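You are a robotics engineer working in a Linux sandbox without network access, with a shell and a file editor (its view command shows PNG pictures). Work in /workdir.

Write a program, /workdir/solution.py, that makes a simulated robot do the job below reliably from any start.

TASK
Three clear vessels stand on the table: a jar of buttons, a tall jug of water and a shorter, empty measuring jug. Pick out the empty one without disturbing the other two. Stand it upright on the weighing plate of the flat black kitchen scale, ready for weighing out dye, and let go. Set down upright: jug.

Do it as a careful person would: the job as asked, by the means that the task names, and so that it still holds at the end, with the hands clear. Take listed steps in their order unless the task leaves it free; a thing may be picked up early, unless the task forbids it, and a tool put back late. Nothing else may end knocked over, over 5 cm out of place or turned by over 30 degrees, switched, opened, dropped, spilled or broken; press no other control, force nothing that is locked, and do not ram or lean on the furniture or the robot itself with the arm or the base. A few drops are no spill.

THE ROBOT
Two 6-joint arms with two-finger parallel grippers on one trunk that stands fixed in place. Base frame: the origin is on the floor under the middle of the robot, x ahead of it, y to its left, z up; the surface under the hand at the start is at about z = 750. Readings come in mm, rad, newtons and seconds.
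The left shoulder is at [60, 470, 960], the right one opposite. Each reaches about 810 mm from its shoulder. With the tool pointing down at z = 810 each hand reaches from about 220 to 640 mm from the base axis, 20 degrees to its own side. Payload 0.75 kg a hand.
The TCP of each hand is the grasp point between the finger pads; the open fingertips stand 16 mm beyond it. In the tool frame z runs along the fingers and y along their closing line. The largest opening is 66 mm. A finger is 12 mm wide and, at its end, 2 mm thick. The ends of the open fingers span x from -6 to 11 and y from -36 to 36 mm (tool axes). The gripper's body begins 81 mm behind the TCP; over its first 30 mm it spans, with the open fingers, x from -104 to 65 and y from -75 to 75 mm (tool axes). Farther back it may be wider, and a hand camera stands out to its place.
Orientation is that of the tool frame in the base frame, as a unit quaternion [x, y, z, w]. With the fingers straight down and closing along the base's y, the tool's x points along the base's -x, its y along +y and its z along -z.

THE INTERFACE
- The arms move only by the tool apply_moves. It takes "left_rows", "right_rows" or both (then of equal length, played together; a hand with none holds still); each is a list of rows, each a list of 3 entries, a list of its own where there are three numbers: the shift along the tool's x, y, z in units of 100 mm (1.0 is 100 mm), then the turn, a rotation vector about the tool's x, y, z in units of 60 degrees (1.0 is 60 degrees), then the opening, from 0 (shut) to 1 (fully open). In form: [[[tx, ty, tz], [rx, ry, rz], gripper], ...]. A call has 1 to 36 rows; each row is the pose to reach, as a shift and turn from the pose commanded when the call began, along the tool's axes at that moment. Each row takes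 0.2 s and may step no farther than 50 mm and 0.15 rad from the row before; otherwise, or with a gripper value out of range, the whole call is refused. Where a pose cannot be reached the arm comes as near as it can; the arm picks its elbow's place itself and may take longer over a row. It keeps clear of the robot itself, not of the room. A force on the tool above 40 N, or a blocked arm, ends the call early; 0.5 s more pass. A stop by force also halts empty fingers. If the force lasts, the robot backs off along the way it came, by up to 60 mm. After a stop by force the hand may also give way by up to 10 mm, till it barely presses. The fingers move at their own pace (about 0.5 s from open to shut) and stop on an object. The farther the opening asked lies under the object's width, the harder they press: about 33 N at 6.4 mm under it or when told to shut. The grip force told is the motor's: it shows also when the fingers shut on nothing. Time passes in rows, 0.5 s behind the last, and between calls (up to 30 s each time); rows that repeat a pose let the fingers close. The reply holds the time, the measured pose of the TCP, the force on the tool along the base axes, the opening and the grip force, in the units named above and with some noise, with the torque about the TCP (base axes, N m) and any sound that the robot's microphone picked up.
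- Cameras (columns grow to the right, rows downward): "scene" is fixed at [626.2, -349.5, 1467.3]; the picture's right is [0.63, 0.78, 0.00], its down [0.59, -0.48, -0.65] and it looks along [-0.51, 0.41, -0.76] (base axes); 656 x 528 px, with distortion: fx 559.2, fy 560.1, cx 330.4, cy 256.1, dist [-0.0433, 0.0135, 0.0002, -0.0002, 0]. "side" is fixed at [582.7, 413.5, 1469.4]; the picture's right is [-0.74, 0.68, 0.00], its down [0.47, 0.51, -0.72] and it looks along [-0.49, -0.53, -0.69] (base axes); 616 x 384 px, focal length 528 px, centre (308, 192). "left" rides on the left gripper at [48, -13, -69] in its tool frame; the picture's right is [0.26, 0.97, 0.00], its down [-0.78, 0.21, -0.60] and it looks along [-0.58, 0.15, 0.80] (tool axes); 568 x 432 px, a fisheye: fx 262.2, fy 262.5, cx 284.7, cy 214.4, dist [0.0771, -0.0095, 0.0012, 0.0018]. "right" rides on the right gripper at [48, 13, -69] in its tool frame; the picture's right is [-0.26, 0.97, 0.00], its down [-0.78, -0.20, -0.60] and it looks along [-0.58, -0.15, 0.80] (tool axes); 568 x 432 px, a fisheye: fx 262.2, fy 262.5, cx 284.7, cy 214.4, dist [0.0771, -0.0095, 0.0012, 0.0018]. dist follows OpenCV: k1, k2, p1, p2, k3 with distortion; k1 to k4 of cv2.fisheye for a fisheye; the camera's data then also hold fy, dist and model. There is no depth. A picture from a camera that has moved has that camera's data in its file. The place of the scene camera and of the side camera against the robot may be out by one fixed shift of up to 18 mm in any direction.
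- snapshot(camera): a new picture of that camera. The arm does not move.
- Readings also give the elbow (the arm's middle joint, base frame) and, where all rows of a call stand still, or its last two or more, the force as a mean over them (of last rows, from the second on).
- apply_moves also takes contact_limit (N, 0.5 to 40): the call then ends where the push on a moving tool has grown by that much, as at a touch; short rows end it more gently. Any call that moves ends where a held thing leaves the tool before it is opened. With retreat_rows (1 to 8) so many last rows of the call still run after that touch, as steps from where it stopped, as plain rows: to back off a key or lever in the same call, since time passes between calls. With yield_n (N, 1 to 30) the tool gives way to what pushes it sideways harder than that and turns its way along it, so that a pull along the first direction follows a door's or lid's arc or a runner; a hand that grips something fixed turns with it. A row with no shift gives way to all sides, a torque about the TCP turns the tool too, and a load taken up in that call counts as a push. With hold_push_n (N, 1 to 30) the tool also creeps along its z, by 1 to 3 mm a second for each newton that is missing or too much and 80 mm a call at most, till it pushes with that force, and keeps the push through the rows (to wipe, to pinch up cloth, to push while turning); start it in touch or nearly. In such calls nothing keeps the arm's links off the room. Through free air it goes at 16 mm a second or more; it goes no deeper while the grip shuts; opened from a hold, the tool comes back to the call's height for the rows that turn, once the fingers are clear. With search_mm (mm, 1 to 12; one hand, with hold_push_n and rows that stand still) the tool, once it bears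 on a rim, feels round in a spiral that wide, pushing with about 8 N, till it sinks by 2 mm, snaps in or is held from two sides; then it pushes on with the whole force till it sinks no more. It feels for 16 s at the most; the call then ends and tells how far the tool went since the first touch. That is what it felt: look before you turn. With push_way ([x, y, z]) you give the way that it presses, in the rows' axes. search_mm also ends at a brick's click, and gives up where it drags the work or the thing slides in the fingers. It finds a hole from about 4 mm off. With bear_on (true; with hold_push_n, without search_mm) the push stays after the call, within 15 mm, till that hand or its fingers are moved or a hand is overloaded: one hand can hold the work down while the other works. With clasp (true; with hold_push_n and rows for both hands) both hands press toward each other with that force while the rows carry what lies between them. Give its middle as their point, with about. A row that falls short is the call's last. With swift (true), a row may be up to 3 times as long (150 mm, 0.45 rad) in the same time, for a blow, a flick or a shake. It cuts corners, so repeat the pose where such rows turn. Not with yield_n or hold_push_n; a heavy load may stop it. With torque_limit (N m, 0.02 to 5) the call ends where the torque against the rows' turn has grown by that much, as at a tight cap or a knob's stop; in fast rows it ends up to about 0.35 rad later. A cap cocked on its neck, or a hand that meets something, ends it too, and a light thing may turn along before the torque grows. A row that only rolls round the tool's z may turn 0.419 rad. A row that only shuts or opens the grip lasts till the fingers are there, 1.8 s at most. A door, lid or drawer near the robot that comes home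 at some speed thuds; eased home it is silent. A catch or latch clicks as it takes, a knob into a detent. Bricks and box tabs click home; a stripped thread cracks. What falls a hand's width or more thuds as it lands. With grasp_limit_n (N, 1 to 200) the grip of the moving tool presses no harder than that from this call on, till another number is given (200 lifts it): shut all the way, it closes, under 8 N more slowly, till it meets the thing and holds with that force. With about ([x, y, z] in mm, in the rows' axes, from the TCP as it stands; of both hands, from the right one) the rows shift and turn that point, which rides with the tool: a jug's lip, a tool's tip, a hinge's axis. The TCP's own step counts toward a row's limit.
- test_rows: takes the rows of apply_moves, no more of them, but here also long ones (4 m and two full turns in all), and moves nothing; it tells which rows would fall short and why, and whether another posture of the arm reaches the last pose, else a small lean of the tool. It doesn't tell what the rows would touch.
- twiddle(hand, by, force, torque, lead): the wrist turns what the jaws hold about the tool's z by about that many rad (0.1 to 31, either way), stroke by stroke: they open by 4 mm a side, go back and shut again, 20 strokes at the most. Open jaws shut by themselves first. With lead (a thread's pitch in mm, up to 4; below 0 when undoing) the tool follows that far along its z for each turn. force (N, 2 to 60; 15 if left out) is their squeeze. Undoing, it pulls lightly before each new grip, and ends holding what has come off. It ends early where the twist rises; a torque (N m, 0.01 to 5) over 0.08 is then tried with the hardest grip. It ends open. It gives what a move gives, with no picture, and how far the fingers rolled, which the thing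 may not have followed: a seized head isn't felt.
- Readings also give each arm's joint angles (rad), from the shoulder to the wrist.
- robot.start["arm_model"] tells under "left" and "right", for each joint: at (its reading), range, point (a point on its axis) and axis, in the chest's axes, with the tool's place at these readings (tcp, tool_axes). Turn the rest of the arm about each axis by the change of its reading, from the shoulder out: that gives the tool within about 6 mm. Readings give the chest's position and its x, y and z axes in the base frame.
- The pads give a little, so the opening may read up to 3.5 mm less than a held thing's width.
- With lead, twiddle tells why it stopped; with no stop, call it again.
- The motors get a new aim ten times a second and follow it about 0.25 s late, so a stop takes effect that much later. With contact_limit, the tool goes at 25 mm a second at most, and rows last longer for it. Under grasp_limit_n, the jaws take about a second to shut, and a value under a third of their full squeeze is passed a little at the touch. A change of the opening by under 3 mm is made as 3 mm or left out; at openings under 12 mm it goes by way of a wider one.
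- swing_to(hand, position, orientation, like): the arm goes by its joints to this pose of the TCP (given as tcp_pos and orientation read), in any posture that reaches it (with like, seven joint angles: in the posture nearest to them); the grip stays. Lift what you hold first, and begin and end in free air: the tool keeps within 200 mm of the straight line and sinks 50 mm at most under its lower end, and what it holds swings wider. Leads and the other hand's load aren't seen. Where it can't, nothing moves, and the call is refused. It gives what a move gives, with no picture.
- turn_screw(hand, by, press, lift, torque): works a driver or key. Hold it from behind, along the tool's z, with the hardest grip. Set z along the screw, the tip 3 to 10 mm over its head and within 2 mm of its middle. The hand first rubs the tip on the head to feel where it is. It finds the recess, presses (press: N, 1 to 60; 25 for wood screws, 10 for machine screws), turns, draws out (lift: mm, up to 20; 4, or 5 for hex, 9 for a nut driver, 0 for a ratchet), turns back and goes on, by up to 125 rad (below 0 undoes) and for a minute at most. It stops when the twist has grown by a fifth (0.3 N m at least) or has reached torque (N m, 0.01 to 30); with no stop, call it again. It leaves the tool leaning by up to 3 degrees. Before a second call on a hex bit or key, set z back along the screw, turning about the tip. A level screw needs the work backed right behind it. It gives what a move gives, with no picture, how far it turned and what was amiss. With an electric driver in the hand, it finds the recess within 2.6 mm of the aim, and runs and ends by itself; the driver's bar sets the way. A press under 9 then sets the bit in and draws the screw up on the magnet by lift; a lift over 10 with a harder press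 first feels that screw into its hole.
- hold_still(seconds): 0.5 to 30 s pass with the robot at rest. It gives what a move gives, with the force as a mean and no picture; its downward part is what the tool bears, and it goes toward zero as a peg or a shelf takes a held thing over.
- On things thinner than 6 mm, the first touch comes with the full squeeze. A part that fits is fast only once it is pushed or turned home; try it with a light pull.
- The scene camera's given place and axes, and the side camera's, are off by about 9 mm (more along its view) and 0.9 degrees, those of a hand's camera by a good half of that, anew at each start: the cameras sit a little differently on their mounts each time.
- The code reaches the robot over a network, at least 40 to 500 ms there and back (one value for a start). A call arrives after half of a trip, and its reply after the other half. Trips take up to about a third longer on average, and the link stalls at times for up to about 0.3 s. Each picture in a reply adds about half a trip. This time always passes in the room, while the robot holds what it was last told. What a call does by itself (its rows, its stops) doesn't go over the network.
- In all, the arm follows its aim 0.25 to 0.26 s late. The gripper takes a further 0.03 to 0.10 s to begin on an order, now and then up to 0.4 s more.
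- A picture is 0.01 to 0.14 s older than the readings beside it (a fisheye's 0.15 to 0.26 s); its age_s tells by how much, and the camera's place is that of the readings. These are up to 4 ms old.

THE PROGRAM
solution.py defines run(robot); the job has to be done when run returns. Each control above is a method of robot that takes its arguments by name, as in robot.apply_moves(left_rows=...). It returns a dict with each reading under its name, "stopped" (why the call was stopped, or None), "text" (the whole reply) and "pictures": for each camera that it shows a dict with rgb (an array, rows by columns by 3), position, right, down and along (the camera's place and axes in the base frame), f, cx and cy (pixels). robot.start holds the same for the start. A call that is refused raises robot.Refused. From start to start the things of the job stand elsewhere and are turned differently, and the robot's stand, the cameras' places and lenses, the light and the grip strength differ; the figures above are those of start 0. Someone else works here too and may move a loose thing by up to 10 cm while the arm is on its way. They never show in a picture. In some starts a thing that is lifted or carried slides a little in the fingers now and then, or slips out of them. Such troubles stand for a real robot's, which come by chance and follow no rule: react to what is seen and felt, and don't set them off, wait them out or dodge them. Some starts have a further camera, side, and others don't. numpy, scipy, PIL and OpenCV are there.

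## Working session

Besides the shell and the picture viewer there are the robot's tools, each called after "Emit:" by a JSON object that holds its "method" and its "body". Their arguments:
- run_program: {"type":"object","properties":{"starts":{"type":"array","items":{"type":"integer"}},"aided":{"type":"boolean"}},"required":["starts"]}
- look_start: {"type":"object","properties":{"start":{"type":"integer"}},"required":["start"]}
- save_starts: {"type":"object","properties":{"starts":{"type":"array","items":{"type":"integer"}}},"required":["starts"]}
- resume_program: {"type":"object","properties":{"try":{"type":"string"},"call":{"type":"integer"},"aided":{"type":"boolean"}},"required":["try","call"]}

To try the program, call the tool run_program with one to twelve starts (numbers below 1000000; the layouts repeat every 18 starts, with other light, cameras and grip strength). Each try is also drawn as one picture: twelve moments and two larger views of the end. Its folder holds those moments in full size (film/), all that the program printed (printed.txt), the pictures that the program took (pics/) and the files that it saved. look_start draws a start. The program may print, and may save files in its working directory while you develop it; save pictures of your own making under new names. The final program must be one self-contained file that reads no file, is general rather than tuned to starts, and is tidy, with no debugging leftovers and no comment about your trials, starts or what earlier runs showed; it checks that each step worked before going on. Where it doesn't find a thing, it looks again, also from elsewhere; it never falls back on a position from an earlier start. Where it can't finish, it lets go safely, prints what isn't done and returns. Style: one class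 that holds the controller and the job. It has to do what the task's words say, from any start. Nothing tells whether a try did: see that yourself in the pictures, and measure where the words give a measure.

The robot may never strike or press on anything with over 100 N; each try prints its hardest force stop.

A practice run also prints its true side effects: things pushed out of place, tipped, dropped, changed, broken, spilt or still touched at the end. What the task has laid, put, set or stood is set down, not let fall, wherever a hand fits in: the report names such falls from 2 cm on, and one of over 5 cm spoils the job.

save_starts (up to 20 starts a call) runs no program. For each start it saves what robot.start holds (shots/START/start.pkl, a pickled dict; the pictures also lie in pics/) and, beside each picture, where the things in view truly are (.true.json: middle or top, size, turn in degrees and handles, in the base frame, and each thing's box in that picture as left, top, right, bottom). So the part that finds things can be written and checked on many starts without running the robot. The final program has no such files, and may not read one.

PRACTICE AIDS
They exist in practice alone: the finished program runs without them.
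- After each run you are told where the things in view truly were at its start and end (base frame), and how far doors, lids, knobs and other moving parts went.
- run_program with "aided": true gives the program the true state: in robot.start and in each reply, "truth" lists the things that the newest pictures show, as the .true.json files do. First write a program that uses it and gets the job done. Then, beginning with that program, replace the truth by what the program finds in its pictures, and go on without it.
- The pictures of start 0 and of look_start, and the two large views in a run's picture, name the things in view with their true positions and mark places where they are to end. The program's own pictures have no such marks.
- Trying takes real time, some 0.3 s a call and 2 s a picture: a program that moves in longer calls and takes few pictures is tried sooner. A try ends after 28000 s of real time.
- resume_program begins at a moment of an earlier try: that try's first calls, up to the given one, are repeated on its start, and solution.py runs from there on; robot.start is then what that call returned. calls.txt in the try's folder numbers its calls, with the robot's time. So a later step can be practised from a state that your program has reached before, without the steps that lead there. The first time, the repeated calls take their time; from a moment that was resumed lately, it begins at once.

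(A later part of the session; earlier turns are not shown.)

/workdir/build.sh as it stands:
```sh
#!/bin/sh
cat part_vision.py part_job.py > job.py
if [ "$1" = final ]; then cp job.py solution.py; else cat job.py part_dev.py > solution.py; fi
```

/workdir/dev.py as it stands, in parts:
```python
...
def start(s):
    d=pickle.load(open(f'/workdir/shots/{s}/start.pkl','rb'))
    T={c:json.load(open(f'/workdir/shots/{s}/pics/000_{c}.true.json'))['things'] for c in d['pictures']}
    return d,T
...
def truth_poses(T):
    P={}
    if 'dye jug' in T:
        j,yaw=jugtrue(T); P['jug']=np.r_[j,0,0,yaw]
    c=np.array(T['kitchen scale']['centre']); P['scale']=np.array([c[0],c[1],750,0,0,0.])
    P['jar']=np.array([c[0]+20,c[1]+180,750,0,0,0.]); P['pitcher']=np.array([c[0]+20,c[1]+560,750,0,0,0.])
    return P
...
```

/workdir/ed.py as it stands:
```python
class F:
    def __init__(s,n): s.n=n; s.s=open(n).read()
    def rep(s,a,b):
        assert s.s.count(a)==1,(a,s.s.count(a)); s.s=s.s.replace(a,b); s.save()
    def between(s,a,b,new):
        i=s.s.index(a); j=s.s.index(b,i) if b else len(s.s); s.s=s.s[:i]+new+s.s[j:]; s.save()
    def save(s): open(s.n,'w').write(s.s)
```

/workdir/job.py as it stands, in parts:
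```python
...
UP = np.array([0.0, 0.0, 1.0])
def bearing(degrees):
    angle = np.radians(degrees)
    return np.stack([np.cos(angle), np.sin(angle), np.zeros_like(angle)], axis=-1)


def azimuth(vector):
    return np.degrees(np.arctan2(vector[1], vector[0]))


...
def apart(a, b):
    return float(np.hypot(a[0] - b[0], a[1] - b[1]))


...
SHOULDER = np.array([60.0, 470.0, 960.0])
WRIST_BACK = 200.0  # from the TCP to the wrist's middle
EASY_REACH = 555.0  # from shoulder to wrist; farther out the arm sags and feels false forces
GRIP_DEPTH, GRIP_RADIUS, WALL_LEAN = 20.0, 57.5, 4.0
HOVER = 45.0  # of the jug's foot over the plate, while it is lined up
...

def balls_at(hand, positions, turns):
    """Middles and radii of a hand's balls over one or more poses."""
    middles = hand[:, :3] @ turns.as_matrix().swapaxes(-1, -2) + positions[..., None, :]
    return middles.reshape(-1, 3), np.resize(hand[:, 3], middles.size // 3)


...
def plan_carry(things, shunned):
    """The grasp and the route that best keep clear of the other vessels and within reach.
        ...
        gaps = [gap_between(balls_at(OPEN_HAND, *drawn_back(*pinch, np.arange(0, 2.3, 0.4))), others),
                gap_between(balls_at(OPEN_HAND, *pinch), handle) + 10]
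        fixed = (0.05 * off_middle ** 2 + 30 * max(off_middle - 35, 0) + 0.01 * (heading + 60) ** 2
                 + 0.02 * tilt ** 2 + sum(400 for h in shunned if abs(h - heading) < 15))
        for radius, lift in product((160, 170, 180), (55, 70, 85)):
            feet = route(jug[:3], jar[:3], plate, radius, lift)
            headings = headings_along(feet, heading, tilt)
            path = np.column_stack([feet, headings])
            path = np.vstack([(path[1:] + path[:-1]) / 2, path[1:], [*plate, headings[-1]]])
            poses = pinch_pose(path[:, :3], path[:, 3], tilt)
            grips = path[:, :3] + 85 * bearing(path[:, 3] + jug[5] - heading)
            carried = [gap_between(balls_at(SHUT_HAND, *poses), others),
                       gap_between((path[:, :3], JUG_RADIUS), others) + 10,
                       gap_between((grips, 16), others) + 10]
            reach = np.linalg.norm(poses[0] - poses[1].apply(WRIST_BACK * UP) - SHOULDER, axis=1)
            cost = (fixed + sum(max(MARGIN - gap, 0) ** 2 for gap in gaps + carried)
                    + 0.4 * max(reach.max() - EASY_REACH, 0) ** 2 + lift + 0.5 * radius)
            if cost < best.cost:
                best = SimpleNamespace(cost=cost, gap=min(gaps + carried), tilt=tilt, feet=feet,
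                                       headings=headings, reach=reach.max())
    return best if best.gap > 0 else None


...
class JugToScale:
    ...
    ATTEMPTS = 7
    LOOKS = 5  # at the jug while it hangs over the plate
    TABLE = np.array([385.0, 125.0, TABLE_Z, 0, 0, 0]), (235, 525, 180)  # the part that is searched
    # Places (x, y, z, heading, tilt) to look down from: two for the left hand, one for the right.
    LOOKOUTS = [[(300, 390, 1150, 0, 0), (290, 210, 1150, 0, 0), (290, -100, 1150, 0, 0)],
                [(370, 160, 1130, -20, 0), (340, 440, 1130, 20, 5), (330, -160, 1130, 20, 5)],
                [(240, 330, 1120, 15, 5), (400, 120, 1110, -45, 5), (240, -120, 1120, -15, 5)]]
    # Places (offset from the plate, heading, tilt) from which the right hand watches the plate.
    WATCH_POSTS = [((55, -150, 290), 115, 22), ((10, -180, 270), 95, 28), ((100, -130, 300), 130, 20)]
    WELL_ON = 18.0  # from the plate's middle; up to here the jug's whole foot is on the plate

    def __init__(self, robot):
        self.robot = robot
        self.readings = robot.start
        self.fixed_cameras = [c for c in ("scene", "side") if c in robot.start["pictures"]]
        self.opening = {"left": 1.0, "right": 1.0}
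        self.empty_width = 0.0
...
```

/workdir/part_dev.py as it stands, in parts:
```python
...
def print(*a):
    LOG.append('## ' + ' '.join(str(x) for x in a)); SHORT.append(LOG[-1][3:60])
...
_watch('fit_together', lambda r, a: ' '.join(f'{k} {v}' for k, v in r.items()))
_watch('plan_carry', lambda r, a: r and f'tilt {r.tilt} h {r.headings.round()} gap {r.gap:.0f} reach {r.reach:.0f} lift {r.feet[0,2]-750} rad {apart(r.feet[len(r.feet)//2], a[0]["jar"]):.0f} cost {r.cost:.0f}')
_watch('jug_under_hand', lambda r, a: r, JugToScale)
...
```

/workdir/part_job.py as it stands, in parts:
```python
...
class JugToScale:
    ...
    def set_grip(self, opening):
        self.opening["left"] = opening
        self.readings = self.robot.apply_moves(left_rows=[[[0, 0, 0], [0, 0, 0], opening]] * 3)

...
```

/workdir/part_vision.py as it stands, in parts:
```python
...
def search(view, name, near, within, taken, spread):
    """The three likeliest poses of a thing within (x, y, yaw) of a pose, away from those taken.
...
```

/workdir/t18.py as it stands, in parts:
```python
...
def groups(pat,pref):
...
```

View /workdir/v/a.png

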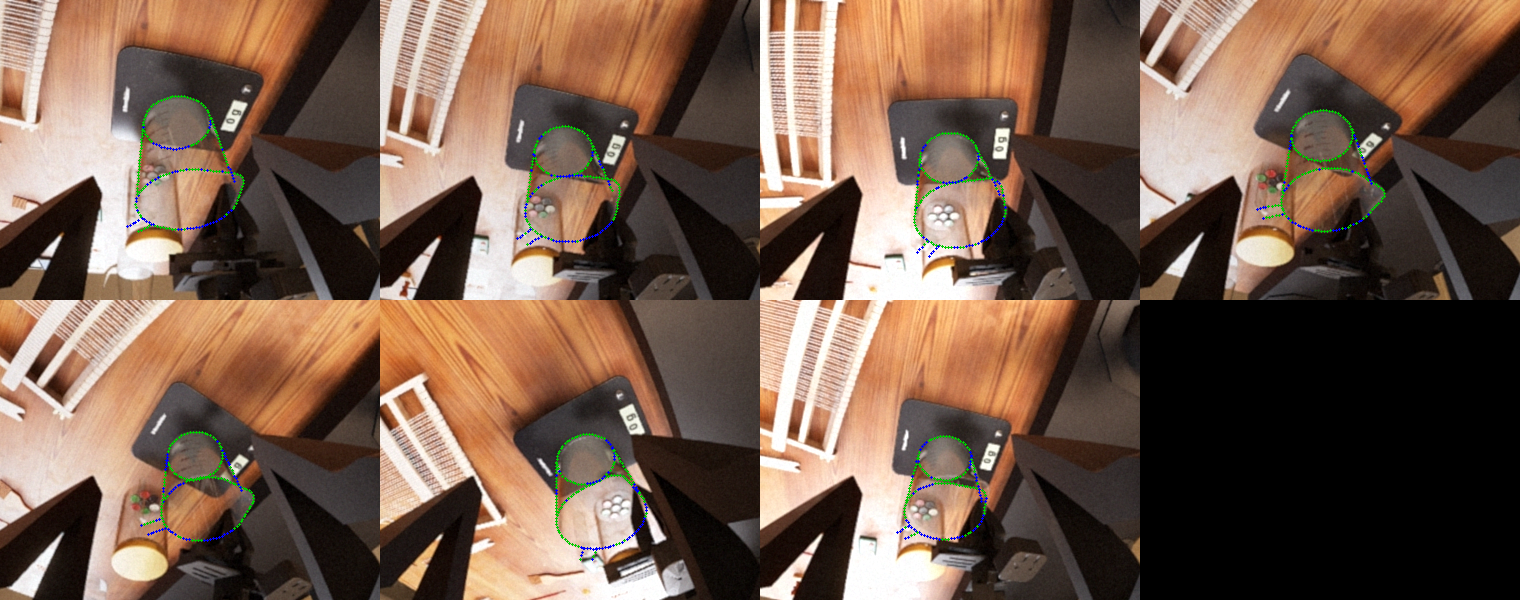

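```bash
cd /workdir && python - <<'E'
from ed import F
f=F('part_job.py')
f.rep("((10, -180, 270), 95, 28), ((100, -130, 300), 130, 20)]","((110, -125, 320), 135, 15), ((-30, -190, 340), 75, 10)]")
f.rep('''WRIST_BACK = 200.0''','''ARM_LINK = 303.0  # the length of the upper arm and of the forearm
WRIST_BACK = 200.0''')
f.rep('''GRIP_DEPTH, GRIP''','''EASY_BEND = 15.0  # degrees; with a straighter wrist the arm may stall
GRIP_DEPTH, GRIP''')
f.rep('''def balls_at(''','''def reach_and_bend(positions, turns):
    """Over these poses, the wrist's greatest distance from the shoulder and its least bend."""
    fingers = turns.apply(UP)
    span = positions - WRIST_BACK * fingers - SHOULDER
    reach = np.linalg.norm(span, axis=1)
    slope = np.arcsin(span[:, 2] / reach) - np.arccos(np.minimum(reach / 2 / ARM_LINK, 1))
    forearm = bearing(azimuth(span.T)) * np.cos(slope)[:, None] + np.outer(np.sin(slope), UP)
    return reach.max(), np.degrees(np.arccos((forearm * fingers).sum(axis=1).max()))


def balls_at(''')
f.rep('''            path = np.vstack([(path[1:] + path[:-1]) / 2, path[1:], [*plate, headings[-1]]])
''','''            path = np.vstack([*np.linspace(path[1:], path[:-1], 3, endpoint=False),
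                              [*plate, headings[-1]]])
''')
f.rep('''            reach = np.linalg.norm(poses[0] - poses[1].apply(WRIST_BACK * UP) - SHOULDER, axis=1)
''','''            reach, bend = reach_and_bend(*poses)
''')
f.rep('''0.4 * max(reach.max() - EASY_REACH, 0) ** 2 + lift + 0.5 * radius)''','''0.4 * max(reach - EASY_REACH, 0) ** 2 + 8 * max(EASY_BEND - bend, 0) ** 2
                    + lift + 0.5 * radius)''')
f.rep("headings=headings, reach=reach.max())","headings=headings, reach=reach, bend=bend)")
f=F('part_dev.py')
f.rep("reach {r.reach:.0f}","reach {r.reach:.0f} bend {r.bend:.0f}")
E
./build.sh; cat > t15.py <<'E'
from dev import *
import job as V,time
np.set_printoptions(suppress=True,linewidth=200,precision=1)
PP=[]
for s in range(18):
    d,T=start(s); TT={t['name']:t for c in T for t in T[c]}; PP.append(truth_poses(TT))
for j in ([283.9,100.3,750,0,0,-16.4],[284.9,89,750,0,0,-21.8]): PP.append(dict(PP[3],jug=np.array(j)))
for s,P in enumerate(PP):
    o=f"{s} {P['jar'][:2]} {(P['jug'][:2]-P['jar'][:2]).round()} {P['jug'][5]}"
    for V.EASY_BEND in (0,15):
        t=time.time(); r=V.plan_carry(P,[])
        o+=f' | tilt {r.tilt:.0f} h {r.headings[0]:.0f} gap {r.gap:.0f} reach {r.reach:.0f} bend {r.bend:.0f} lift {r.feet[0,2]-750:.0f} rad {V.apart(r.feet[len(r.feet)//2], P["jar"]):.0f} cost {r.cost:.0f}'
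    print(o)
E
python t15.py
```

```text
0 [340.  40.] [-45. 133.] -177.0 | tilt 40 h -135 gap 23 reach 568 bend 33 lift 85 rad 170 cost 687 | tilt 40 h -135 gap 23 reach 568 bend 33 lift 85 rad 170 cost 687
1 [340. -10.] [-54. 202.] -83.0 | tilt 50 h -80 gap 21 reach 577 bend 13 lift 85 rad 160 cost 492 | tilt 50 h -80 gap 21 reach 577 bend 13 lift 85 rad 160 cost 533
2 [340.  40.] [-67. 163.] 45.0 | tilt 40 h -110 gap 31 reach 558 bend 26 lift 85 rad 160 cost 256 | tilt 40 h -110 gap 31 reach 558 bend 26 lift 85 rad 160 cost 256
3 [340. -10.] [-87. 168.] 21.0 | tilt 50 h 5 gap 21 reach 576 bend 9 lift 85 rad 160 cost 537 | tilt 50 h 20 gap 21 reach 576 bend 12 lift 85 rad 160 cost 648
4 [340.  40.] [ -2. 211.] -139.0 | tilt 35 h 30 gap 17 reach 566 bend 39 lift 70 rad 160 cost 583 | tilt 35 h 30 gap 17 reach 566 bend 39 lift 70 rad 160 cost 583
5 [390.  90.] [-44. 184.] 10.0 | tilt 35 h 0 gap 28 reach 558 bend 28 lift 70 rad 160 cost 223 | tilt 35 h 0 gap 28 reach 558 bend 28 lift 70 rad 160 cost 223
6 [340.  40.] [  9. 206.] 177.0 | tilt 45 h -10 gap 29 reach 555 bend 16 lift 85 rad 170 cost 238 | tilt 45 h -10 gap 29 reach 555 bend 16 lift 85 rad 170 cost 238
7 [340.  90.] [-79. 145.] -2.0 | tilt 20 h -10 gap 30 reach 560 bend 42 lift 55 rad 160 cost 183 | tilt 20 h -10 gap 30 reach 560 bend 42 lift 55 rad 160 cost 183
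8 [390.  40.] [-99. 178.] 89.0 | tilt 50 h -75 gap 21 reach 563 bend 12 lift 85 rad 160 cost 337 | tilt 45 h -80 gap 28 reach 574 bend 17 lift 85 rad 160 cost 367
9 [340.  40.] [-54. 150.] 72.0 | tilt 40 h -100 gap 30 reach 558 bend 25 lift 85 rad 160 cost 219 | tilt 40 h -100 gap 30 reach 558 bend 25 lift 85 rad 160 cost 219
10 [390.  90.] [-114.  180.] 78.0 | tilt 35 h -90 gap 28 reach 558 bend 28 lift 70 rad 160 cost 199 | tilt 35 h -90 gap 28 reach 558 bend 28 lift 70 rad 160 cost 199
11 [340.  90.] [ -4. 192.] 133.0 | tilt 25 h -45 gap 27 reach 549 bend 35 lift 55 rad 160 cost 158 | tilt 25 h -45 gap 27 reach 549 bend 35 lift 55 rad 160 cost 158
12 [340.  90.] [-81. 200.] -5.0 | tilt 25 h -15 gap 27 reach 549 bend 35 lift 55 rad 160 cost 180 | tilt 25 h -15 gap 27 reach 549 bend 35 lift 55 rad 160 cost 180
13 [340.  40.] [-80. 210.] -20.0 | tilt 40 h -25 gap 36 reach 558 bend 20 lift 85 rad 160 cost 213 | tilt 40 h -25 gap 36 reach 558 bend 20 lift 85 rad 160 cost 213
14 [390.  90.] [-52. 202.] -60.0 | tilt 35 h -60 gap 28 reach 558 bend 27 lift 70 rad 160 cost 182 | tilt 35 h -60 gap 28 reach 558 bend 27 lift 70 rad 160 cost 182
15 [390.  40.] [ -2. 159.] -177.0 | tilt 50 h -15 gap 7 reach 573 bend 9 lift 85 rad 170 cost 1067 | tilt 45 h -15 gap 7 reach 575 bend 17 lift 85 rad 160 cost 1209
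16 [390.  40.] [-139.  215.] -91.0 | tilt 50 h -85 gap 21 reach 563 bend 13 lift 85 rad 160 cost 381 | tilt 50 h -105 gap 21 reach 563 bend 16 lift 85 rad 160 cost 403
17 [340.  40.] [-55. 200.] -23.0 | tilt 40 h -30 gap 36 reach 558 bend 20 lift 85 rad 160 cost 213 | tilt 40 h -30 gap 36 reach 558 bend 20 lift 85 rad 160 cost 213
18 [340. -10.] [-56. 110.] -16.4 | tilt 50 h -30 gap 21 reach 576 bend 6 lift 85 rad 160 cost 504 | tilt 45 h -30 gap 28 reach 588 bend 14 lift 85 rad 160 cost 666
19 [340. -10.] [-55.  99.] -21.8 | tilt 50 h -40 gap 21 reach 576 bend 5 lift 85 rad 160 cost 515 | tilt 45 h -30 gap 27 reach 588 bend 14 lift 85 rad 160 cost 679
```

```bash
cd /workdir && python - <<'E'
from ed import F
f=F('part_job.py')
f.rep("EASY_BEND = 15.0","EASY_BEND = 13.0")
f.rep("8 * max(EASY_BEND","10 * max(EASY_BEND")
E
./build.sh; cat > rep.py <<'E'
import re,glob,sys,numpy as np
# one line a start: plans, setbacks, final offset, tilt at arrival, greatest force
for f in sorted(glob.glob(f'runs/{sys.argv[1]}/log.txt')):
    L=open(f).read().split('\n'); o=[f.split('/')[1]]; F=0
    for l in L:
        if m:=re.search(r'plan_carry.*tilt (\d+).* h \[\s*(\S+)\..*gap (\S+) reach (\d+) bend (\d+)',l): o.append('PLAN t%s h%s gap%s r%s b%s'%m.groups())
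        if l.startswith('##'): o.append(l[3:50].replace('Done: the empty jug stands on the weighing plat','DONE'))
        if m:=re.search(r'pinch.set_grip.* w([\d.]+) g(\d+)',l): o.append('w%s g%s'%m.groups())
        if m:=re.search(r'held_jug_and_plate \S+ (.*)',l): o.append('C'+re.sub(r'\.\d*','',re.sub(r'\s+',' ',m[1])).replace('off ','').replace(' tip ','').replace('[ ','[').replace(' ]',']'))
        if m:=re.search(r' l .* F\[([^]]*)\]',l): F=max(F,np.linalg.norm(np.array(m[1].split(),float)))
        if 'out of reach' in l: o.append('OOR')
        if 'stopped' in l: o.append('STOP:'+l.split()[2]+':'+l.split('stopped')[1][20:50])
        if m:=re.search(r'TRUE JUG \[([^]]*)\] (.*) pan \[([^]]*)\]',l): o.append(f"=> {(np.array(m[1].split(),float)-np.array(m[3].split(','),float)).round().astype(int)} {m[2]}")
    print(' '.join(o),f'F{F:.0f}')
E
python rep.py '008*'
```

```text
008_start19 w10.0 g24 C[-4 16 41][2 3] C[1 0 37][-0 -0] DONE => [-3  0  0] y-93 t0 F30
008_start20 w8.4 g24 CNone C[21 -67 66][-17 -3] C[6 0 54][0 -3] DONE => [-11  12   0] y53 t0 F31
008_start21 w9.1 g32 STOP:carry.reach:): the held thing left the too Setback: the jug slipped out of the fingers. w10.3 g33 OOR OOR OOR OOR OOR Setback: the arm could not follow the route. w9.1 g33 OOR OOR OOR C[7 -18 58][-4 -3] C[-1 -1 46][-0 0] DONE => [ 0 -1  0] y-66 t0 F33
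008_start23 w7.6 g32 C[18 -30 53][-11 -2] C[-2 -1 45][-1 -1] DONE => [1 2 0] y-82 t0 F27
008_start24 w8.8 g23 C[13 -12 45][-1 -7] C[0 1 42][1 0] DONE => [ 3 -7  0] y99 t0 F31
008_start25 w4.0 g28 C[0 -1 45][-4 3] C[-0 -0 43][0 1] DONE => [ 0 -2  0] y-94 t0 F28
```

Emit:
{"method": "run_program", "body": {"starts": [26,27,28,29,30,31,32,34,35,39], "aided": true}}

```text
start 26: the program ran to its end; ended at 148 s after 78 calls; force stops 0; side effects: none; picture: runs/010_start26/film.png
truly, at the start (base frame, mm): dye jug middle [291.0, 232.0, 822.0], turned 89.0 degrees; kitchen scale pan top [388.0, -140.0, 768.0], turned -90.0 degrees; lid middle [390.0, 40.0, 917.0], turned -90.0 degrees; button jar middle [390.0, 40.0, 832.0], turned -90.0 degrees; kitchen scale middle [370.0, -140.0, 759.0], turned -90.0 degrees; kitchen scale tare button middle [284.0, -195.0, 769.0], slid to -0.0 (shut 0.0, open 2.0); button middle [378.0, 19.0, 757.0], turned -160.0 degrees; water jug middle [414.0, 420.0, 855.0], turned 0.0 degrees; button middle [402.0, 19.0, 757.0], turned -110.0 degrees; button middle [366.0, 40.0, 757.0], turned 150.0 degrees; button middle [390.0, 40.0, 757.0], turned 0.0 degrees; button middle [414.0, 40.0, 757.0], turned -60.0 degrees; button middle [378.0, 61.0, 757.0], turned 100.0 degrees; button middle [402.0, 61.0, 757.0], turned 50.0 degrees; row counter count key middle [509.0, 214.0, 771.0], slid to -0.0 (shut 0.0, open 2.0); row counter reset key middle [509.0, 180.0, 771.0], slid to -0.0 (shut 0.0, open 2.0)
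truly, at the end (base frame, mm): dye jug middle [389.0, -129.0, 840.0], turned 96.0 degrees; kitchen scale pan top [388.0, -140.0, 768.0], turned -90.0 degrees; lid middle [390.0, 40.0, 917.0], turned -90.0 degrees; warp beam middle [583.0, -238.0, 764.0], turned to -0.0 degrees (shut 0.0, open -14.0); kitchen scale middle [370.0, -140.0, 759.0], turned -90.0 degrees; kitchen scale tare button middle [284.0, -195.0, 769.0], slid to -0.0 (shut 0.0, open 2.0); grooved heddle bar middle [683.0, -262.0, 781.0], turned 166.0 degrees; button jar middle [390.0, 40.0, 832.0], turned -90.0 degrees; warp thread middle [726.0, -306.0, 773.0]; water jug middle [414.0, 420.0, 855.0], turned 0.0 degrees; warp thread middle [727.0, -300.0, 773.0]; warp thread middle [728.0, -296.0, 773.0]; warp thread middle [729.0, -312.0, 773.0]; warp thread middle [730.0, -290.0, 773.0]; warp thread middle [731.0, -285.0, 773.0]; warp thread middle [732.0, -319.0, 773.0]
truly, parts that move: kitchen scale tare button slides from 0 (shut) to 2 (open) mm: -0 at the start, -0 to -0 on the way, -0 at the end; row counter count key slides from 0 (shut) to 2 (open) mm: -0 at the start, -0 to -0 on the way, -0 at the end; row counter reset key slides from 0 (shut) to 2 (open) mm: -0 at the start, -0 to -0 on the way, -0 at the end; warp beam turns from 0 (shut) to -14 (open) degrees: -0 at the start, -0 to -0 on the way, -0 at the end; warp beam wing nut turns from 0 (shut) to 180 (open) degrees: 0 at the start, 0 to 0 on the way, 0 at the end
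Setback: the jug is not seen where it stood. / Done: the empty jug stands on the weighing plate.

start 27: the program ran to its end; ended at 104 s after 73 calls; force stops 0; side effects: none; picture: runs/010_start27/film.png
truly, at the start (base frame, mm): dye jug middle [290.0, 204.0, 822.0], turned 72.0 degrees; kitchen scale pan top [338.0, -140.0, 768.0], turned -90.0 degrees; lid middle [340.0, 40.0, 917.0], turned -90.0 degrees; button jar middle [340.0, 40.0, 832.0], turned -90.0 degrees; kitchen scale middle [320.0, -140.0, 759.0], turned -90.0 degrees; kitchen scale tare button middle [234.0, -195.0, 769.0], slid to -0.0 (shut 0.0, open 2.0); button middle [328.0, 19.0, 757.0], turned -160.0 degrees; button middle [352.0, 19.0, 757.0], turned -110.0 degrees; button middle [328.0, 61.0, 757.0], turned 100.0 degrees; button middle [316.0, 40.0, 757.0], turned 150.0 degrees; button middle [340.0, 40.0, 757.0], turned 0.0 degrees; button middle [364.0, 40.0, 757.0], turned -60.0 degrees; button middle [352.0, 61.0, 757.0], turned 50.0 degrees; row counter reset key middle [459.0, 180.0, 771.0], slid to -0.0 (shut 0.0, open 2.0); warp beam middle [533.0, -238.0, 764.0], turned to -0.0 degrees (shut 0.0, open -14.0); row counter count key middle [459.0, 214.0, 771.0], slid to -0.0 (shut 0.0, open 2.0)
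truly, at the end (base frame, mm): dye jug middle [345.0, -128.0, 840.0], turned 69.0 degrees; lid middle [340.0, 40.0, 917.0], turned -90.0 degrees; warp beam middle [533.0, -238.0, 764.0], turned to -0.0 degrees (shut 0.0, open -14.0); kitchen scale middle [320.0, -140.0, 759.0], turned -90.0 degrees; kitchen scale tare button middle [234.0, -195.0, 769.0], slid to -0.0 (shut 0.0, open 2.0); grooved heddle bar middle [633.0, -262.0, 781.0], turned 166.0 degrees; button jar middle [340.0, 40.0, 832.0], turned -90.0 degrees; water jug middle [364.0, 420.0, 855.0], turned 0.0 degrees; warp thread middle [676.0, -306.0, 773.0]; warp thread middle [677.0, -300.0, 773.0]; warp thread middle [678.0, -296.0, 773.0]; warp thread middle [680.0, -290.0, 773.0]; warp thread middle [679.0, -312.0, 773.0]; warp thread middle [681.0, -285.0, 773.0]; warp thread middle [683.0, -280.0, 773.0]; warp thread middle [682.0, -319.0, 773.0]
truly, parts that move: kitchen scale tare button slides from 0 (shut) to 2 (open) mm: -0 at the start, -0 to -0 on the way, -0 at the end; row counter reset key slides from 0 (shut) to 2 (open) mm: -0 at the start, -0 to -0 on the way, -0 at the end; warp beam turns from 0 (shut) to -14 (open) degrees: -0 at the start, -0 to -0 on the way, -0 at the end; row counter count key slides from 0 (shut) to 2 (open) mm: -0 at the start, -0 to -0 on the way, -0 at the end; warp beam wing nut turns from 0 (shut) to 180 (open) degrees: 0 at the start, 0 to 0 on the way, 0 at the end
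Done: the empty jug stands on the weighing plate.

start 28: the program ran to its end; ended at 95 s after 58 calls; force stops 0; side effects: none; picture: runs/010_start28/film.png
truly, at the start (base frame, mm): dye jug middle [279.0, 284.0, 822.0], turned 78.0 degrees; kitchen scale pan top [388.0, -90.0, 768.0], turned -90.0 degrees; lid middle [390.0, 90.0, 917.0], turned -90.0 degrees; button jar middle [390.0, 90.0, 832.0], turned -90.0 degrees; kitchen scale middle [370.0, -90.0, 759.0], turned -90.0 degrees; kitchen scale tare button middle [284.0, -145.0, 769.0], slid to -0.0 (shut 0.0, open 2.0); button middle [378.0, 69.0, 757.0], turned -160.0 degrees; button middle [402.0, 69.0, 757.0], turned -110.0 degrees; button middle [366.0, 90.0, 757.0], turned 150.0 degrees; button middle [390.0, 90.0, 757.0], turned 0.0 degrees; water jug middle [414.0, 470.0, 855.0], turned 0.0 degrees; row counter count key middle [509.0, 264.0, 771.0], slid to -0.0 (shut 0.0, open 2.0); button middle [415.0, 90.0, 757.0], turned -60.0 degrees; row counter reset key middle [509.0, 230.0, 771.0], slid to -0.0 (shut 0.0, open 2.0); button middle [378.0, 111.0, 757.0], turned 100.0 degrees; button middle [402.0, 111.0, 757.0], turned 50.0 degrees
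truly, at the end (base frame, mm): dye jug middle [396.0, -83.0, 840.0], turned 64.0 degrees; kitchen scale pan top [388.0, -90.0, 768.0], turned -90.0 degrees; lid middle [390.0, 90.0, 917.0], turned -90.0 degrees; warp beam middle [583.0, -188.0, 764.0], turned to -0.0 degrees (shut 0.0, open -14.0); kitchen scale middle [370.0, -90.0, 759.0], turned -90.0 degrees; kitchen scale tare button middle [284.0, -145.0, 769.0], slid to -0.0 (shut 0.0, open 2.0); button jar middle [390.0, 90.0, 832.0], turned -90.0 degrees; grooved heddle bar middle [683.0, -213.0, 781.0], turned 166.0 degrees; warp thread middle [726.0, -256.0, 773.0]; warp thread middle [727.0, -250.0, 773.0]; warp thread middle [728.0, -246.0, 773.0]; warp thread middle [729.0, -262.0, 773.0]; warp thread middle [730.0, -240.0, 773.0]; warp thread middle [731.0, -235.0, 773.0]; warp thread middle [732.0, -269.0, 773.0]; warp thread middle [733.0, -230.0, 773.0]
truly, parts that move: kitchen scale tare button slides from 0 (shut) to 2 (open) mm: -0 at the start, -0 to -0 on the way, -0 at the end; row counter count key slides from 0 (shut) to 2 (open) mm: -0 at the start, -0 to -0 on the way, -0 at the end; row counter reset key slides from 0 (shut) to 2 (open) mm: -0 at the start, -0 to -0 on the way, -0 at the end; warp beam wing nut turns from 0 (shut) to 180 (open) degrees: 0 at the start, 0 to 0 on the way, 0 at the end; warp beam turns from 0 (shut) to -14 (open) degrees: -0 at the start, -0 to -0 on the way, -0 at the end
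Done: the empty jug stands on the weighing plate.

start 29: the program ran to its end; ended at 105 s after 59 calls; force stops 0; side effects: none; picture: runs/010_start29/film.png
truly, at the start (base frame, mm): dye jug middle [326.0, 293.0, 822.0], turned 133.0 degrees; kitchen scale pan top [338.0, -90.0, 768.0], turned -90.0 degrees; lid middle [340.0, 90.0, 917.0], turned -90.0 degrees; button jar middle [340.0, 90.0, 832.0], turned -90.0 degrees; kitchen scale middle [320.0, -90.0, 759.0], turned -90.0 degrees; button middle [352.0, 69.0, 757.0], turned -110.0 degrees; button middle [328.0, 69.0, 757.0], turned -160.0 degrees; button middle [365.0, 90.0, 757.0], turned -60.0 degrees; button middle [340.0, 90.0, 757.0], turned 0.0 degrees; button middle [316.0, 90.0, 757.0], turned 150.0 degrees; kitchen scale tare button middle [234.0, -145.0, 769.0], slid to -0.0 (shut 0.0, open 2.0); button middle [352.0, 111.0, 757.0], turned 50.0 degrees; button middle [328.0, 111.0, 757.0], turned 100.0 degrees; water jug middle [364.0, 470.0, 855.0], turned 0.0 degrees; warp beam wing nut middle [576.0, -19.0, 764.0], turned to 0.0 degrees (shut 0.0, open 180.0); warp beam middle [533.0, -188.0, 764.0], turned to -0.0 degrees (shut 0.0, open -14.0)
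truly, at the end (base frame, mm): dye jug middle [346.0, -90.0, 840.0], turned 65.0 degrees; kitchen scale pan top [338.0, -90.0, 768.0], turned -90.0 degrees; lid middle [340.0, 90.0, 917.0], turned -90.0 degrees; warp beam middle [533.0, -188.0, 764.0], turned to -0.0 degrees (shut 0.0, open -14.0); kitchen scale middle [320.0, -90.0, 759.0], turned -90.0 degrees; kitchen scale tare button middle [234.0, -145.0, 769.0], slid to -0.0 (shut 0.0, open 2.0); button jar middle [340.0, 90.0, 832.0], turned -90.0 degrees; grooved heddle bar middle [633.0, -213.0, 781.0], turned 166.0 degrees; warp thread middle [676.0, -256.0, 773.0]; warp thread middle [677.0, -250.0, 773.0]; warp thread middle [678.0, -246.0, 773.0]; warp thread middle [680.0, -240.0, 773.0]; warp thread middle [679.0, -262.0, 773.0]; warp thread middle [681.0, -235.0, 773.0]; warp beam wing nut middle [576.0, -19.0, 764.0], turned to 0.0 degrees (shut 0.0, open 180.0); warp thread middle [683.0, -230.0, 773.0]
truly, parts that move: kitchen scale tare button slides from 0 (shut) to 2 (open) mm: -0 at the start, -0 to -0 on the way, -0 at the end; warp beam wing nut turns from 0 (shut) to 180 (open) degrees: 0 at the start, 0 to 0 on the way, 0 at the end; warp beam turns from 0 (shut) to -14 (open) degrees: -0 at the start, -0 to -0 on the way, -0 at the end; row counter reset key slides from 0 (shut) to 2 (open) mm: -0 at the start, -0 to -0 on the way, -0 at the end; row counter count key slides from 0 (shut) to 2 (open) mm: -0 at the start, -0 to -0 on the way, -0 at the end
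Done: the empty jug stands on the weighing plate.

start 30: the program ran to its end; ended at 127 s after 75 calls; force stops 0; side effects: none; picture: runs/010_start30/film.png
truly, at the start (base frame, mm): dye jug middle [273.0, 289.0, 822.0], turned -5.0 degrees; kitchen scale pan top [338.0, -90.0, 768.0], turned -90.0 degrees; lid middle [340.0, 90.0, 917.0], turned -90.0 degrees; water jug middle [364.0, 470.0, 855.0], turned 0.0 degrees; button jar middle [340.0, 90.0, 832.0], turned -90.0 degrees; row counter count key middle [459.0, 264.0, 771.0], slid to -0.0 (shut 0.0, open 2.0); row counter reset key middle [459.0, 230.0, 771.0], slid to -0.0 (shut 0.0, open 2.0); kitchen scale middle [320.0, -90.0, 759.0], turned -90.0 degrees; row counter middle [470.0, 250.0, 759.0], turned -90.0 degrees; button middle [328.0, 69.0, 757.0], turned -160.0 degrees; button middle [352.0, 69.0, 757.0], turned -110.0 degrees; button middle [316.0, 90.0, 757.0], turned 150.0 degrees; kitchen scale tare button middle [234.0, -145.0, 769.0], slid to -0.0 (shut 0.0, open 2.0); button middle [340.0, 90.0, 757.0], turned 0.0 degrees; red yarn sample card middle [480.0, 440.0, 751.0], turned -92.0 degrees; button middle [365.0, 90.0, 757.0], turned -60.0 degrees
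truly, at the end (base frame, mm): dye jug middle [344.0, -110.0, 840.0], turned -93.0 degrees; kitchen scale pan top [338.0, -90.0, 768.0], turned -90.0 degrees; lid middle [340.0, 90.0, 917.0], turned -90.0 degrees; warp beam middle [533.0, -188.0, 764.0], turned to -0.0 degrees (shut 0.0, open -14.0); kitchen scale middle [320.0, -90.0, 759.0], turned -90.0 degrees; kitchen scale tare button middle [234.0, -145.0, 769.0], slid to -0.0 (shut 0.0, open 2.0); button jar middle [340.0, 90.0, 832.0], turned -90.0 degrees; grooved heddle bar middle [633.0, -213.0, 781.0], turned 166.0 degrees; warp thread middle [676.0, -256.0, 773.0]; warp thread middle [677.0, -250.0, 773.0]; warp thread middle [678.0, -246.0, 773.0]; warp thread middle [679.0, -262.0, 773.0]; warp thread middle [680.0, -240.0, 773.0]; warp thread middle [681.0, -235.0, 773.0]; warp thread middle [682.0, -269.0, 773.0]; warp thread middle [683.0, -230.0, 773.0]
truly, parts that move: row counter count key slides from 0 (shut) to 2 (open) mm: -0 at the start, -0 to -0 on the way, -0 at the end; row counter reset key slides from 0 (shut) to 2 (open) mm: -0 at the start, -0 to -0 on the way, -0 at the end; kitchen scale tare button slides from 0 (shut) to 2 (open) mm: -0 at the start, -0 to -0 on the way, -0 at the end; warp beam wing nut turns from 0 (shut) to 180 (open) degrees: 0 at the start, 0 to 0 on the way, 0 at the end; warp beam turns from 0 (shut) to -14 (open) degrees: -0 at the start, -0 to -0 on the way, -0 at the end
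Setback: the jug is not seen where it stood. / Done: the empty jug stands on the weighing plate.

start 31: the program ran to its end; ended at 130 s after 77 calls; force stops 0; side effects: none; picture: runs/010_start31/film.png
truly, at the start (base frame, mm): dye jug middle [274.0, 245.0, 822.0], turned -20.0 degrees; kitchen scale pan top [338.0, -140.0, 768.0], turned -90.0 degrees; lid middle [340.0, 40.0, 917.0], turned -90.0 degrees; water jug middle [364.0, 420.0, 855.0], turned 0.0 degrees; button jar middle [340.0, 40.0, 832.0], turned -90.0 degrees; row counter count key middle [459.0, 214.0, 771.0], slid to -0.0 (shut 0.0, open 2.0); row counter reset key middle [459.0, 180.0, 771.0], slid to -0.0 (shut 0.0, open 2.0); row counter middle [470.0, 200.0, 759.0], turned -90.0 degrees; kitchen scale middle [320.0, -140.0, 759.0], turned -90.0 degrees; button middle [328.0, 19.0, 757.0], turned -160.0 degrees; red yarn sample card middle [480.0, 390.0, 751.0], turned -92.0 degrees; button middle [316.0, 40.0, 757.0], turned 150.0 degrees; button middle [352.0, 19.0, 757.0], turned -110.0 degrees; button middle [340.0, 40.0, 757.0], turned 0.0 degrees; kitchen scale tare button middle [234.0, -195.0, 769.0], slid to -0.0 (shut 0.0, open 2.0); button middle [328.0, 61.0, 757.0], turned 100.0 degrees
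truly, at the end (base frame, mm): dye jug middle [333.0, -157.0, 840.0], turned -114.0 degrees; kitchen scale pan top [338.0, -140.0, 768.0], turned -90.0 degrees; lid middle [340.0, 40.0, 917.0], turned -90.0 degrees; warp beam middle [533.0, -238.0, 764.0], turned to -0.0 degrees (shut 0.0, open -14.0); kitchen scale middle [320.0, -140.0, 759.0], turned -90.0 degrees; kitchen scale tare button middle [234.0, -195.0, 769.0], slid to -0.0 (shut 0.0, open 2.0); grooved heddle bar middle [633.0, -263.0, 781.0], turned 166.0 degrees; button jar middle [340.0, 40.0, 832.0], turned -90.0 degrees; water jug middle [364.0, 420.0, 855.0], turned 0.0 degrees; warp thread middle [676.0, -306.0, 773.0]; warp thread middle [677.0, -300.0, 773.0]; warp thread middle [678.0, -296.0, 773.0]; warp thread middle [680.0, -290.0, 773.0]; warp thread middle [679.0, -312.0, 773.0]; warp thread middle [681.0, -285.0, 773.0]; warp thread middle [683.0, -280.0, 773.0]
truly, parts that move: row counter count key slides from 0 (shut) to 2 (open) mm: -0 at the start, -0 to -0 on the way, -0 at the end; row counter reset key slides from 0 (shut) to 2 (open) mm: -0 at the start, -0 to -0 on the way, -0 at the end; kitchen scale tare button slides from 0 (shut) to 2 (open) mm: -0 at the start, -0 to -0 on the way, -0 at the end; warp beam wing nut turns from 0 (shut) to 180 (open) degrees: 0 at the start, 0 to 0 on the way, 0 at the end; warp beam turns from 0 (shut) to -14 (open) degrees: -0 at the start, -0 to -0 on the way, -0 at the end
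Setback: the jug is not seen where it stood. / Done: the empty jug stands on the weighing plate.

start 32: the program ran to its end; ended at 92 s after 58 calls; force stops 0; side effects: none; picture: runs/010_start32/film.png
truly, at the start (base frame, mm): dye jug middle [345.0, 279.0, 822.0], turned -60.0 degrees; kitchen scale pan top [388.0, -90.0, 768.0], turned -90.0 degrees; water jug middle [414.0, 470.0, 855.0], turned 0.0 degrees; lid middle [390.0, 90.0, 917.0], turned -90.0 degrees; red yarn sample card middle [530.0, 440.0, 751.0], turned -92.0 degrees; row counter count key middle [509.0, 264.0, 771.0], slid to -0.0 (shut 0.0, open 2.0); button jar middle [390.0, 90.0, 832.0], turned -90.0 degrees; knot of waste yarn middle [609.0, 378.0, 757.0]; row counter reset key middle [509.0, 230.0, 771.0], slid to -0.0 (shut 0.0, open 2.0); kitchen scale tare button middle [284.0, -145.0, 769.0], slid to -0.0 (shut 0.0, open 2.0); row counter middle [520.0, 250.0, 759.0], turned -90.0 degrees; kitchen scale middle [370.0, -90.0, 759.0], turned -90.0 degrees; button middle [378.0, 69.0, 757.0], turned -160.0 degrees; yellow yarn sample card middle [530.0, 600.0, 751.0], turned -87.0 degrees; button middle [366.0, 90.0, 757.0], turned 150.0 degrees; button middle [402.0, 69.0, 757.0], turned -110.0 degrees
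truly, at the end (base frame, mm): dye jug middle [389.0, -113.0, 840.0], turned -93.0 degrees; kitchen scale pan top [388.0, -90.0, 768.0], turned -90.0 degrees; lid middle [390.0, 90.0, 917.0], turned -90.0 degrees; warp beam middle [583.0, -188.0, 764.0], turned to -0.0 degrees (shut 0.0, open -14.0); kitchen scale middle [370.0, -90.0, 759.0], turned -90.0 degrees; kitchen scale tare button middle [284.0, -145.0, 769.0], slid to -0.0 (shut 0.0, open 2.0); grooved heddle bar middle [683.0, -212.0, 781.0], turned 166.0 degrees; button jar middle [390.0, 90.0, 832.0], turned -90.0 degrees; warp thread middle [726.0, -256.0, 773.0]; warp thread middle [727.0, -250.0, 773.0]; warp thread middle [728.0, -246.0, 773.0]; warp thread middle [729.0, -262.0, 773.0]; warp thread middle [730.0, -240.0, 773.0]; warp thread middle [731.0, -235.0, 773.0]; warp thread middle [732.0, -269.0, 773.0]; warp thread middle [733.0, -230.0, 773.0]
truly, parts that move: row counter count key slides from 0 (shut) to 2 (open) mm: -0 at the start, -0 to -0 on the way, -0 at the end; row counter reset key slides from 0 (shut) to 2 (open) mm: -0 at the start, -0 to -0 on the way, -0 at the end; kitchen scale tare button slides from 0 (shut) to 2 (open) mm: -0 at the start, -0 to -0 on the way, -0 at the end; warp beam turns from 0 (shut) to -14 (open) degrees: -0 at the start, -0 to -0 on the way, -0 at the end; warp beam wing nut turns from 0 (shut) to 180 (open) degrees: 0 at the start, 0 to 0 on the way, 0 at the end
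Done: the empty jug stands on the weighing plate.

start 34: the program ran to its end; ended at 101 s after 60 calls; force stops 0; side effects: none; picture: runs/010_start34/film.png
truly, at the start (base frame, mm): dye jug middle [251.0, 241.0, 822.0], turned -91.0 degrees; kitchen scale pan top [388.0, -140.0, 768.0], turned -90.0 degrees; lid middle [390.0, 40.0, 917.0], turned -90.0 degrees; button jar middle [390.0, 40.0, 832.0], turned -90.0 degrees; kitchen scale middle [370.0, -140.0, 759.0], turned -90.0 degrees; button middle [402.0, 19.0, 757.0], turned -110.0 degrees; button middle [378.0, 19.0, 757.0], turned -160.0 degrees; kitchen scale tare button middle [284.0, -195.0, 769.0], slid to -0.0 (shut 0.0, open 2.0); button middle [415.0, 40.0, 757.0], turned -60.0 degrees; button middle [390.0, 40.0, 757.0], turned 0.0 degrees; button middle [366.0, 40.0, 757.0], turned 150.0 degrees; button middle [402.0, 61.0, 757.0], turned 50.0 degrees; water jug middle [414.0, 420.0, 855.0], turned 0.0 degrees; button middle [378.0, 61.0, 757.0], turned 100.0 degrees; row counter count key middle [509.0, 214.0, 771.0], slid to -0.0 (shut 0.0, open 2.0); row counter reset key middle [509.0, 180.0, 771.0], slid to -0.0 (shut 0.0, open 2.0)
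truly, at the end (base frame, mm): dye jug middle [387.0, -160.0, 840.0], turned -90.0 degrees; kitchen scale pan top [388.0, -140.0, 768.0], turned -90.0 degrees; lid middle [390.0, 40.0, 917.0], turned -90.0 degrees; kitchen scale tare button middle [284.0, -195.0, 769.0], slid to -0.0 (shut 0.0, open 2.0); kitchen scale middle [370.0, -140.0, 759.0], turned -90.0 degrees; button jar middle [390.0, 40.0, 832.0], turned -90.0 degrees; water jug middle [414.0, 420.0, 855.0], turned 0.0 degrees; warp beam middle [583.0, -238.0, 764.0], turned to -0.0 degrees (shut 0.0, open -14.0); button middle [378.0, 61.0, 757.0], turned 100.0 degrees; button middle [402.0, 61.0, 757.0], turned 50.0 degrees; button middle [366.0, 40.0, 757.0], turned 150.0 degrees; row counter count key middle [509.0, 214.0, 771.0], slid to -0.0 (shut 0.0, open 2.0); row counter reset key middle [509.0, 180.0, 771.0], slid to -0.0 (shut 0.0, open 2.0); button middle [390.0, 40.0, 757.0], turned 0.0 degrees
truly, parts that move: kitchen scale tare button slides from 0 (shut) to 2 (open) mm: -0 at the start, -0 to -0 on the way, -0 at the end; row counter count key slides from 0 (shut) to 2 (open) mm: -0 at the start, -0 to -0 on the way, -0 at the end; row counter reset key slides from 0 (shut) to 2 (open) mm: -0 at the start, -0 to -0 on the way, -0 at the end; warp beam turns from 0 (shut) to -14 (open) degrees: -0 at the start, -0 to -0 on the way, -0 at the end; warp beam wing nut turns from 0 (shut) to 180 (open) degrees: 0 at the start, 0 to 0 on the way, 0 at the end
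Done: the empty jug stands on the weighing plate.

start 35: the program ran to its end; ended at 96 s after 57 calls; force stops 0; side effects: none; picture: runs/010_start35/film.png
truly, at the start (base frame, mm): dye jug middle [298.0, 234.0, 822.0], turned -23.0 degrees; kitchen scale pan top [338.0, -140.0, 768.0], turned -90.0 degrees; lid middle [340.0, 40.0, 917.0], turned -90.0 degrees; button jar middle [340.0, 40.0, 832.0], turned -90.0 degrees; water jug middle [364.0, 420.0, 855.0], turned 0.0 degrees; row counter count key middle [459.0, 214.0, 771.0], slid to -0.0 (shut 0.0, open 2.0); button middle [352.0, 19.0, 757.0], turned -110.0 degrees; kitchen scale middle [320.0, -140.0, 759.0], turned -90.0 degrees; button middle [328.0, 19.0, 757.0], turned -160.0 degrees; row counter reset key middle [459.0, 180.0, 771.0], slid to -0.0 (shut 0.0, open 2.0); button middle [340.0, 40.0, 757.0], turned 0.0 degrees; button middle [365.0, 40.0, 757.0], turned -60.0 degrees; button middle [316.0, 40.0, 757.0], turned 150.0 degrees; row counter middle [470.0, 200.0, 759.0], turned -90.0 degrees; button middle [352.0, 61.0, 757.0], turned 50.0 degrees; button middle [328.0, 61.0, 757.0], turned 100.0 degrees
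truly, at the end (base frame, mm): dye jug middle [342.0, -157.0, 840.0], turned -83.0 degrees; kitchen scale pan top [338.0, -140.0, 768.0], turned -90.0 degrees; lid middle [340.0, 40.0, 917.0], turned -90.0 degrees; warp beam middle [533.0, -238.0, 764.0], turned to -0.0 degrees (shut 0.0, open -14.0); kitchen scale middle [320.0, -140.0, 759.0], turned -90.0 degrees; kitchen scale tare button middle [234.0, -195.0, 769.0], slid to -0.0 (shut 0.0, open 2.0); grooved heddle bar middle [633.0, -263.0, 781.0], turned 166.0 degrees; button jar middle [340.0, 40.0, 832.0], turned -90.0 degrees; water jug middle [364.0, 420.0, 855.0], turned 0.0 degrees; warp thread middle [676.0, -306.0, 773.0]; warp thread middle [677.0, -300.0, 773.0]; warp thread middle [678.0, -296.0, 773.0]; warp thread middle [679.0, -312.0, 773.0]; warp thread middle [680.0, -290.0, 773.0]; warp thread middle [681.0, -285.0, 773.0]; warp thread middle [683.0, -280.0, 773.0]
truly, parts that move: row counter count key slides from 0 (shut) to 2 (open) mm: -0 at the start, -0 to -0 on the way, -0 at the end; row counter reset key slides from 0 (shut) to 2 (open) mm: -0 at the start, -0 to -0 on the way, -0 at the end; kitchen scale tare button slides from 0 (shut) to 2 (open) mm: -0 at the start, -0 to -0 on the way, -0 at the end; warp beam wing nut turns from 0 (shut) to 180 (open) degrees: 0 at the start, 0 to 0 on the way, 0 at the end; warp beam turns from 0 (shut) to -14 (open) degrees: -0 at the start, -0 to -0 on the way, -0 at the end
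Done: the empty jug stands on the weighing plate.

start 39: the program ran to its end; ended at 90 s after 56 calls; force stops 0; side effects: none; picture: runs/010_start39/film.png
truly, at the start (base frame, mm): dye jug middle [267.0, 163.0, 822.0], turned 21.0 degrees; kitchen scale pan top [338.0, -190.0, 768.0], turned -90.0 degrees; lid middle [340.0, -10.0, 917.0], turned -90.0 degrees; button jar middle [340.0, -10.0, 832.0], turned -90.0 degrees; row counter reset key middle [459.0, 130.0, 771.0], slid to -0.0 (shut 0.0, open 2.0); kitchen scale middle [320.0, -190.0, 759.0], turned -90.0 degrees; button middle [328.0, 11.0, 757.0], turned 100.0 degrees; button middle [352.0, 11.0, 757.0], turned 50.0 degrees; row counter count key middle [459.0, 164.0, 771.0], slid to -0.0 (shut 0.0, open 2.0); button middle [340.0, -10.0, 757.0], turned 0.0 degrees; button middle [316.0, -10.0, 757.0], turned 150.0 degrees; button middle [364.0, -10.0, 757.0], turned -60.0 degrees; button middle [328.0, -31.0, 757.0], turned -160.0 degrees; button middle [352.0, -31.0, 757.0], turned -110.0 degrees; row counter middle [470.0, 150.0, 759.0], turned -90.0 degrees; kitchen scale tare button middle [234.0, -245.0, 769.0], slid to -0.0 (shut 0.0, open 2.0)
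truly, at the end (base frame, mm): dye jug middle [339.0, -200.0, 840.0], turned -85.0 degrees; kitchen scale pan top [338.0, -190.0, 768.0], turned -90.0 degrees; warp beam middle [533.0, -288.0, 764.0], turned to -0.0 degrees (shut 0.0, open -14.0); lid middle [340.0, -10.0, 917.0], turned -90.0 degrees; kitchen scale middle [320.0, -190.0, 759.0], turned -90.0 degrees; kitchen scale tare button middle [234.0, -245.0, 769.0], slid to -0.0 (shut 0.0, open 2.0); water jug middle [364.0, 370.0, 855.0], turned 0.0 degrees; grooved heddle bar middle [633.0, -312.0, 781.0], turned 166.0 degrees; warp thread middle [676.0, -356.0, 773.0]; warp thread middle [677.0, -350.0, 773.0]; warp thread middle [678.0, -346.0, 773.0]; warp thread middle [679.0, -362.0, 773.0]; warp thread middle [680.0, -340.0, 773.0]; warp thread middle [681.0, -335.0, 773.0]; warp thread middle [682.0, -369.0, 773.0]; warp thread middle [683.0, -330.0, 773.0]
truly, parts that move: row counter reset key slides from 0 (shut) to 2 (open) mm: -0 at the start, -0 to -0 on the way, -0 at the end; row counter count key slides from 0 (shut) to 2 (open) mm: -0 at the start, -0 to -0 on the way, -0 at the end; kitchen scale tare button slides from 0 (shut) to 2 (open) mm: -0 at the start, -0 to -0 on the way, -0 at the end; warp beam wing nut turns from 0 (shut) to 180 (open) degrees: 0 at the start, 0 to 0 on the way, 0 at the end; warp beam turns from 0 (shut) to -14 (open) degrees: -0 at the start, -0 to -0 on the way, -0 at the end
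Done: the empty jug stands on the weighing plate.
```

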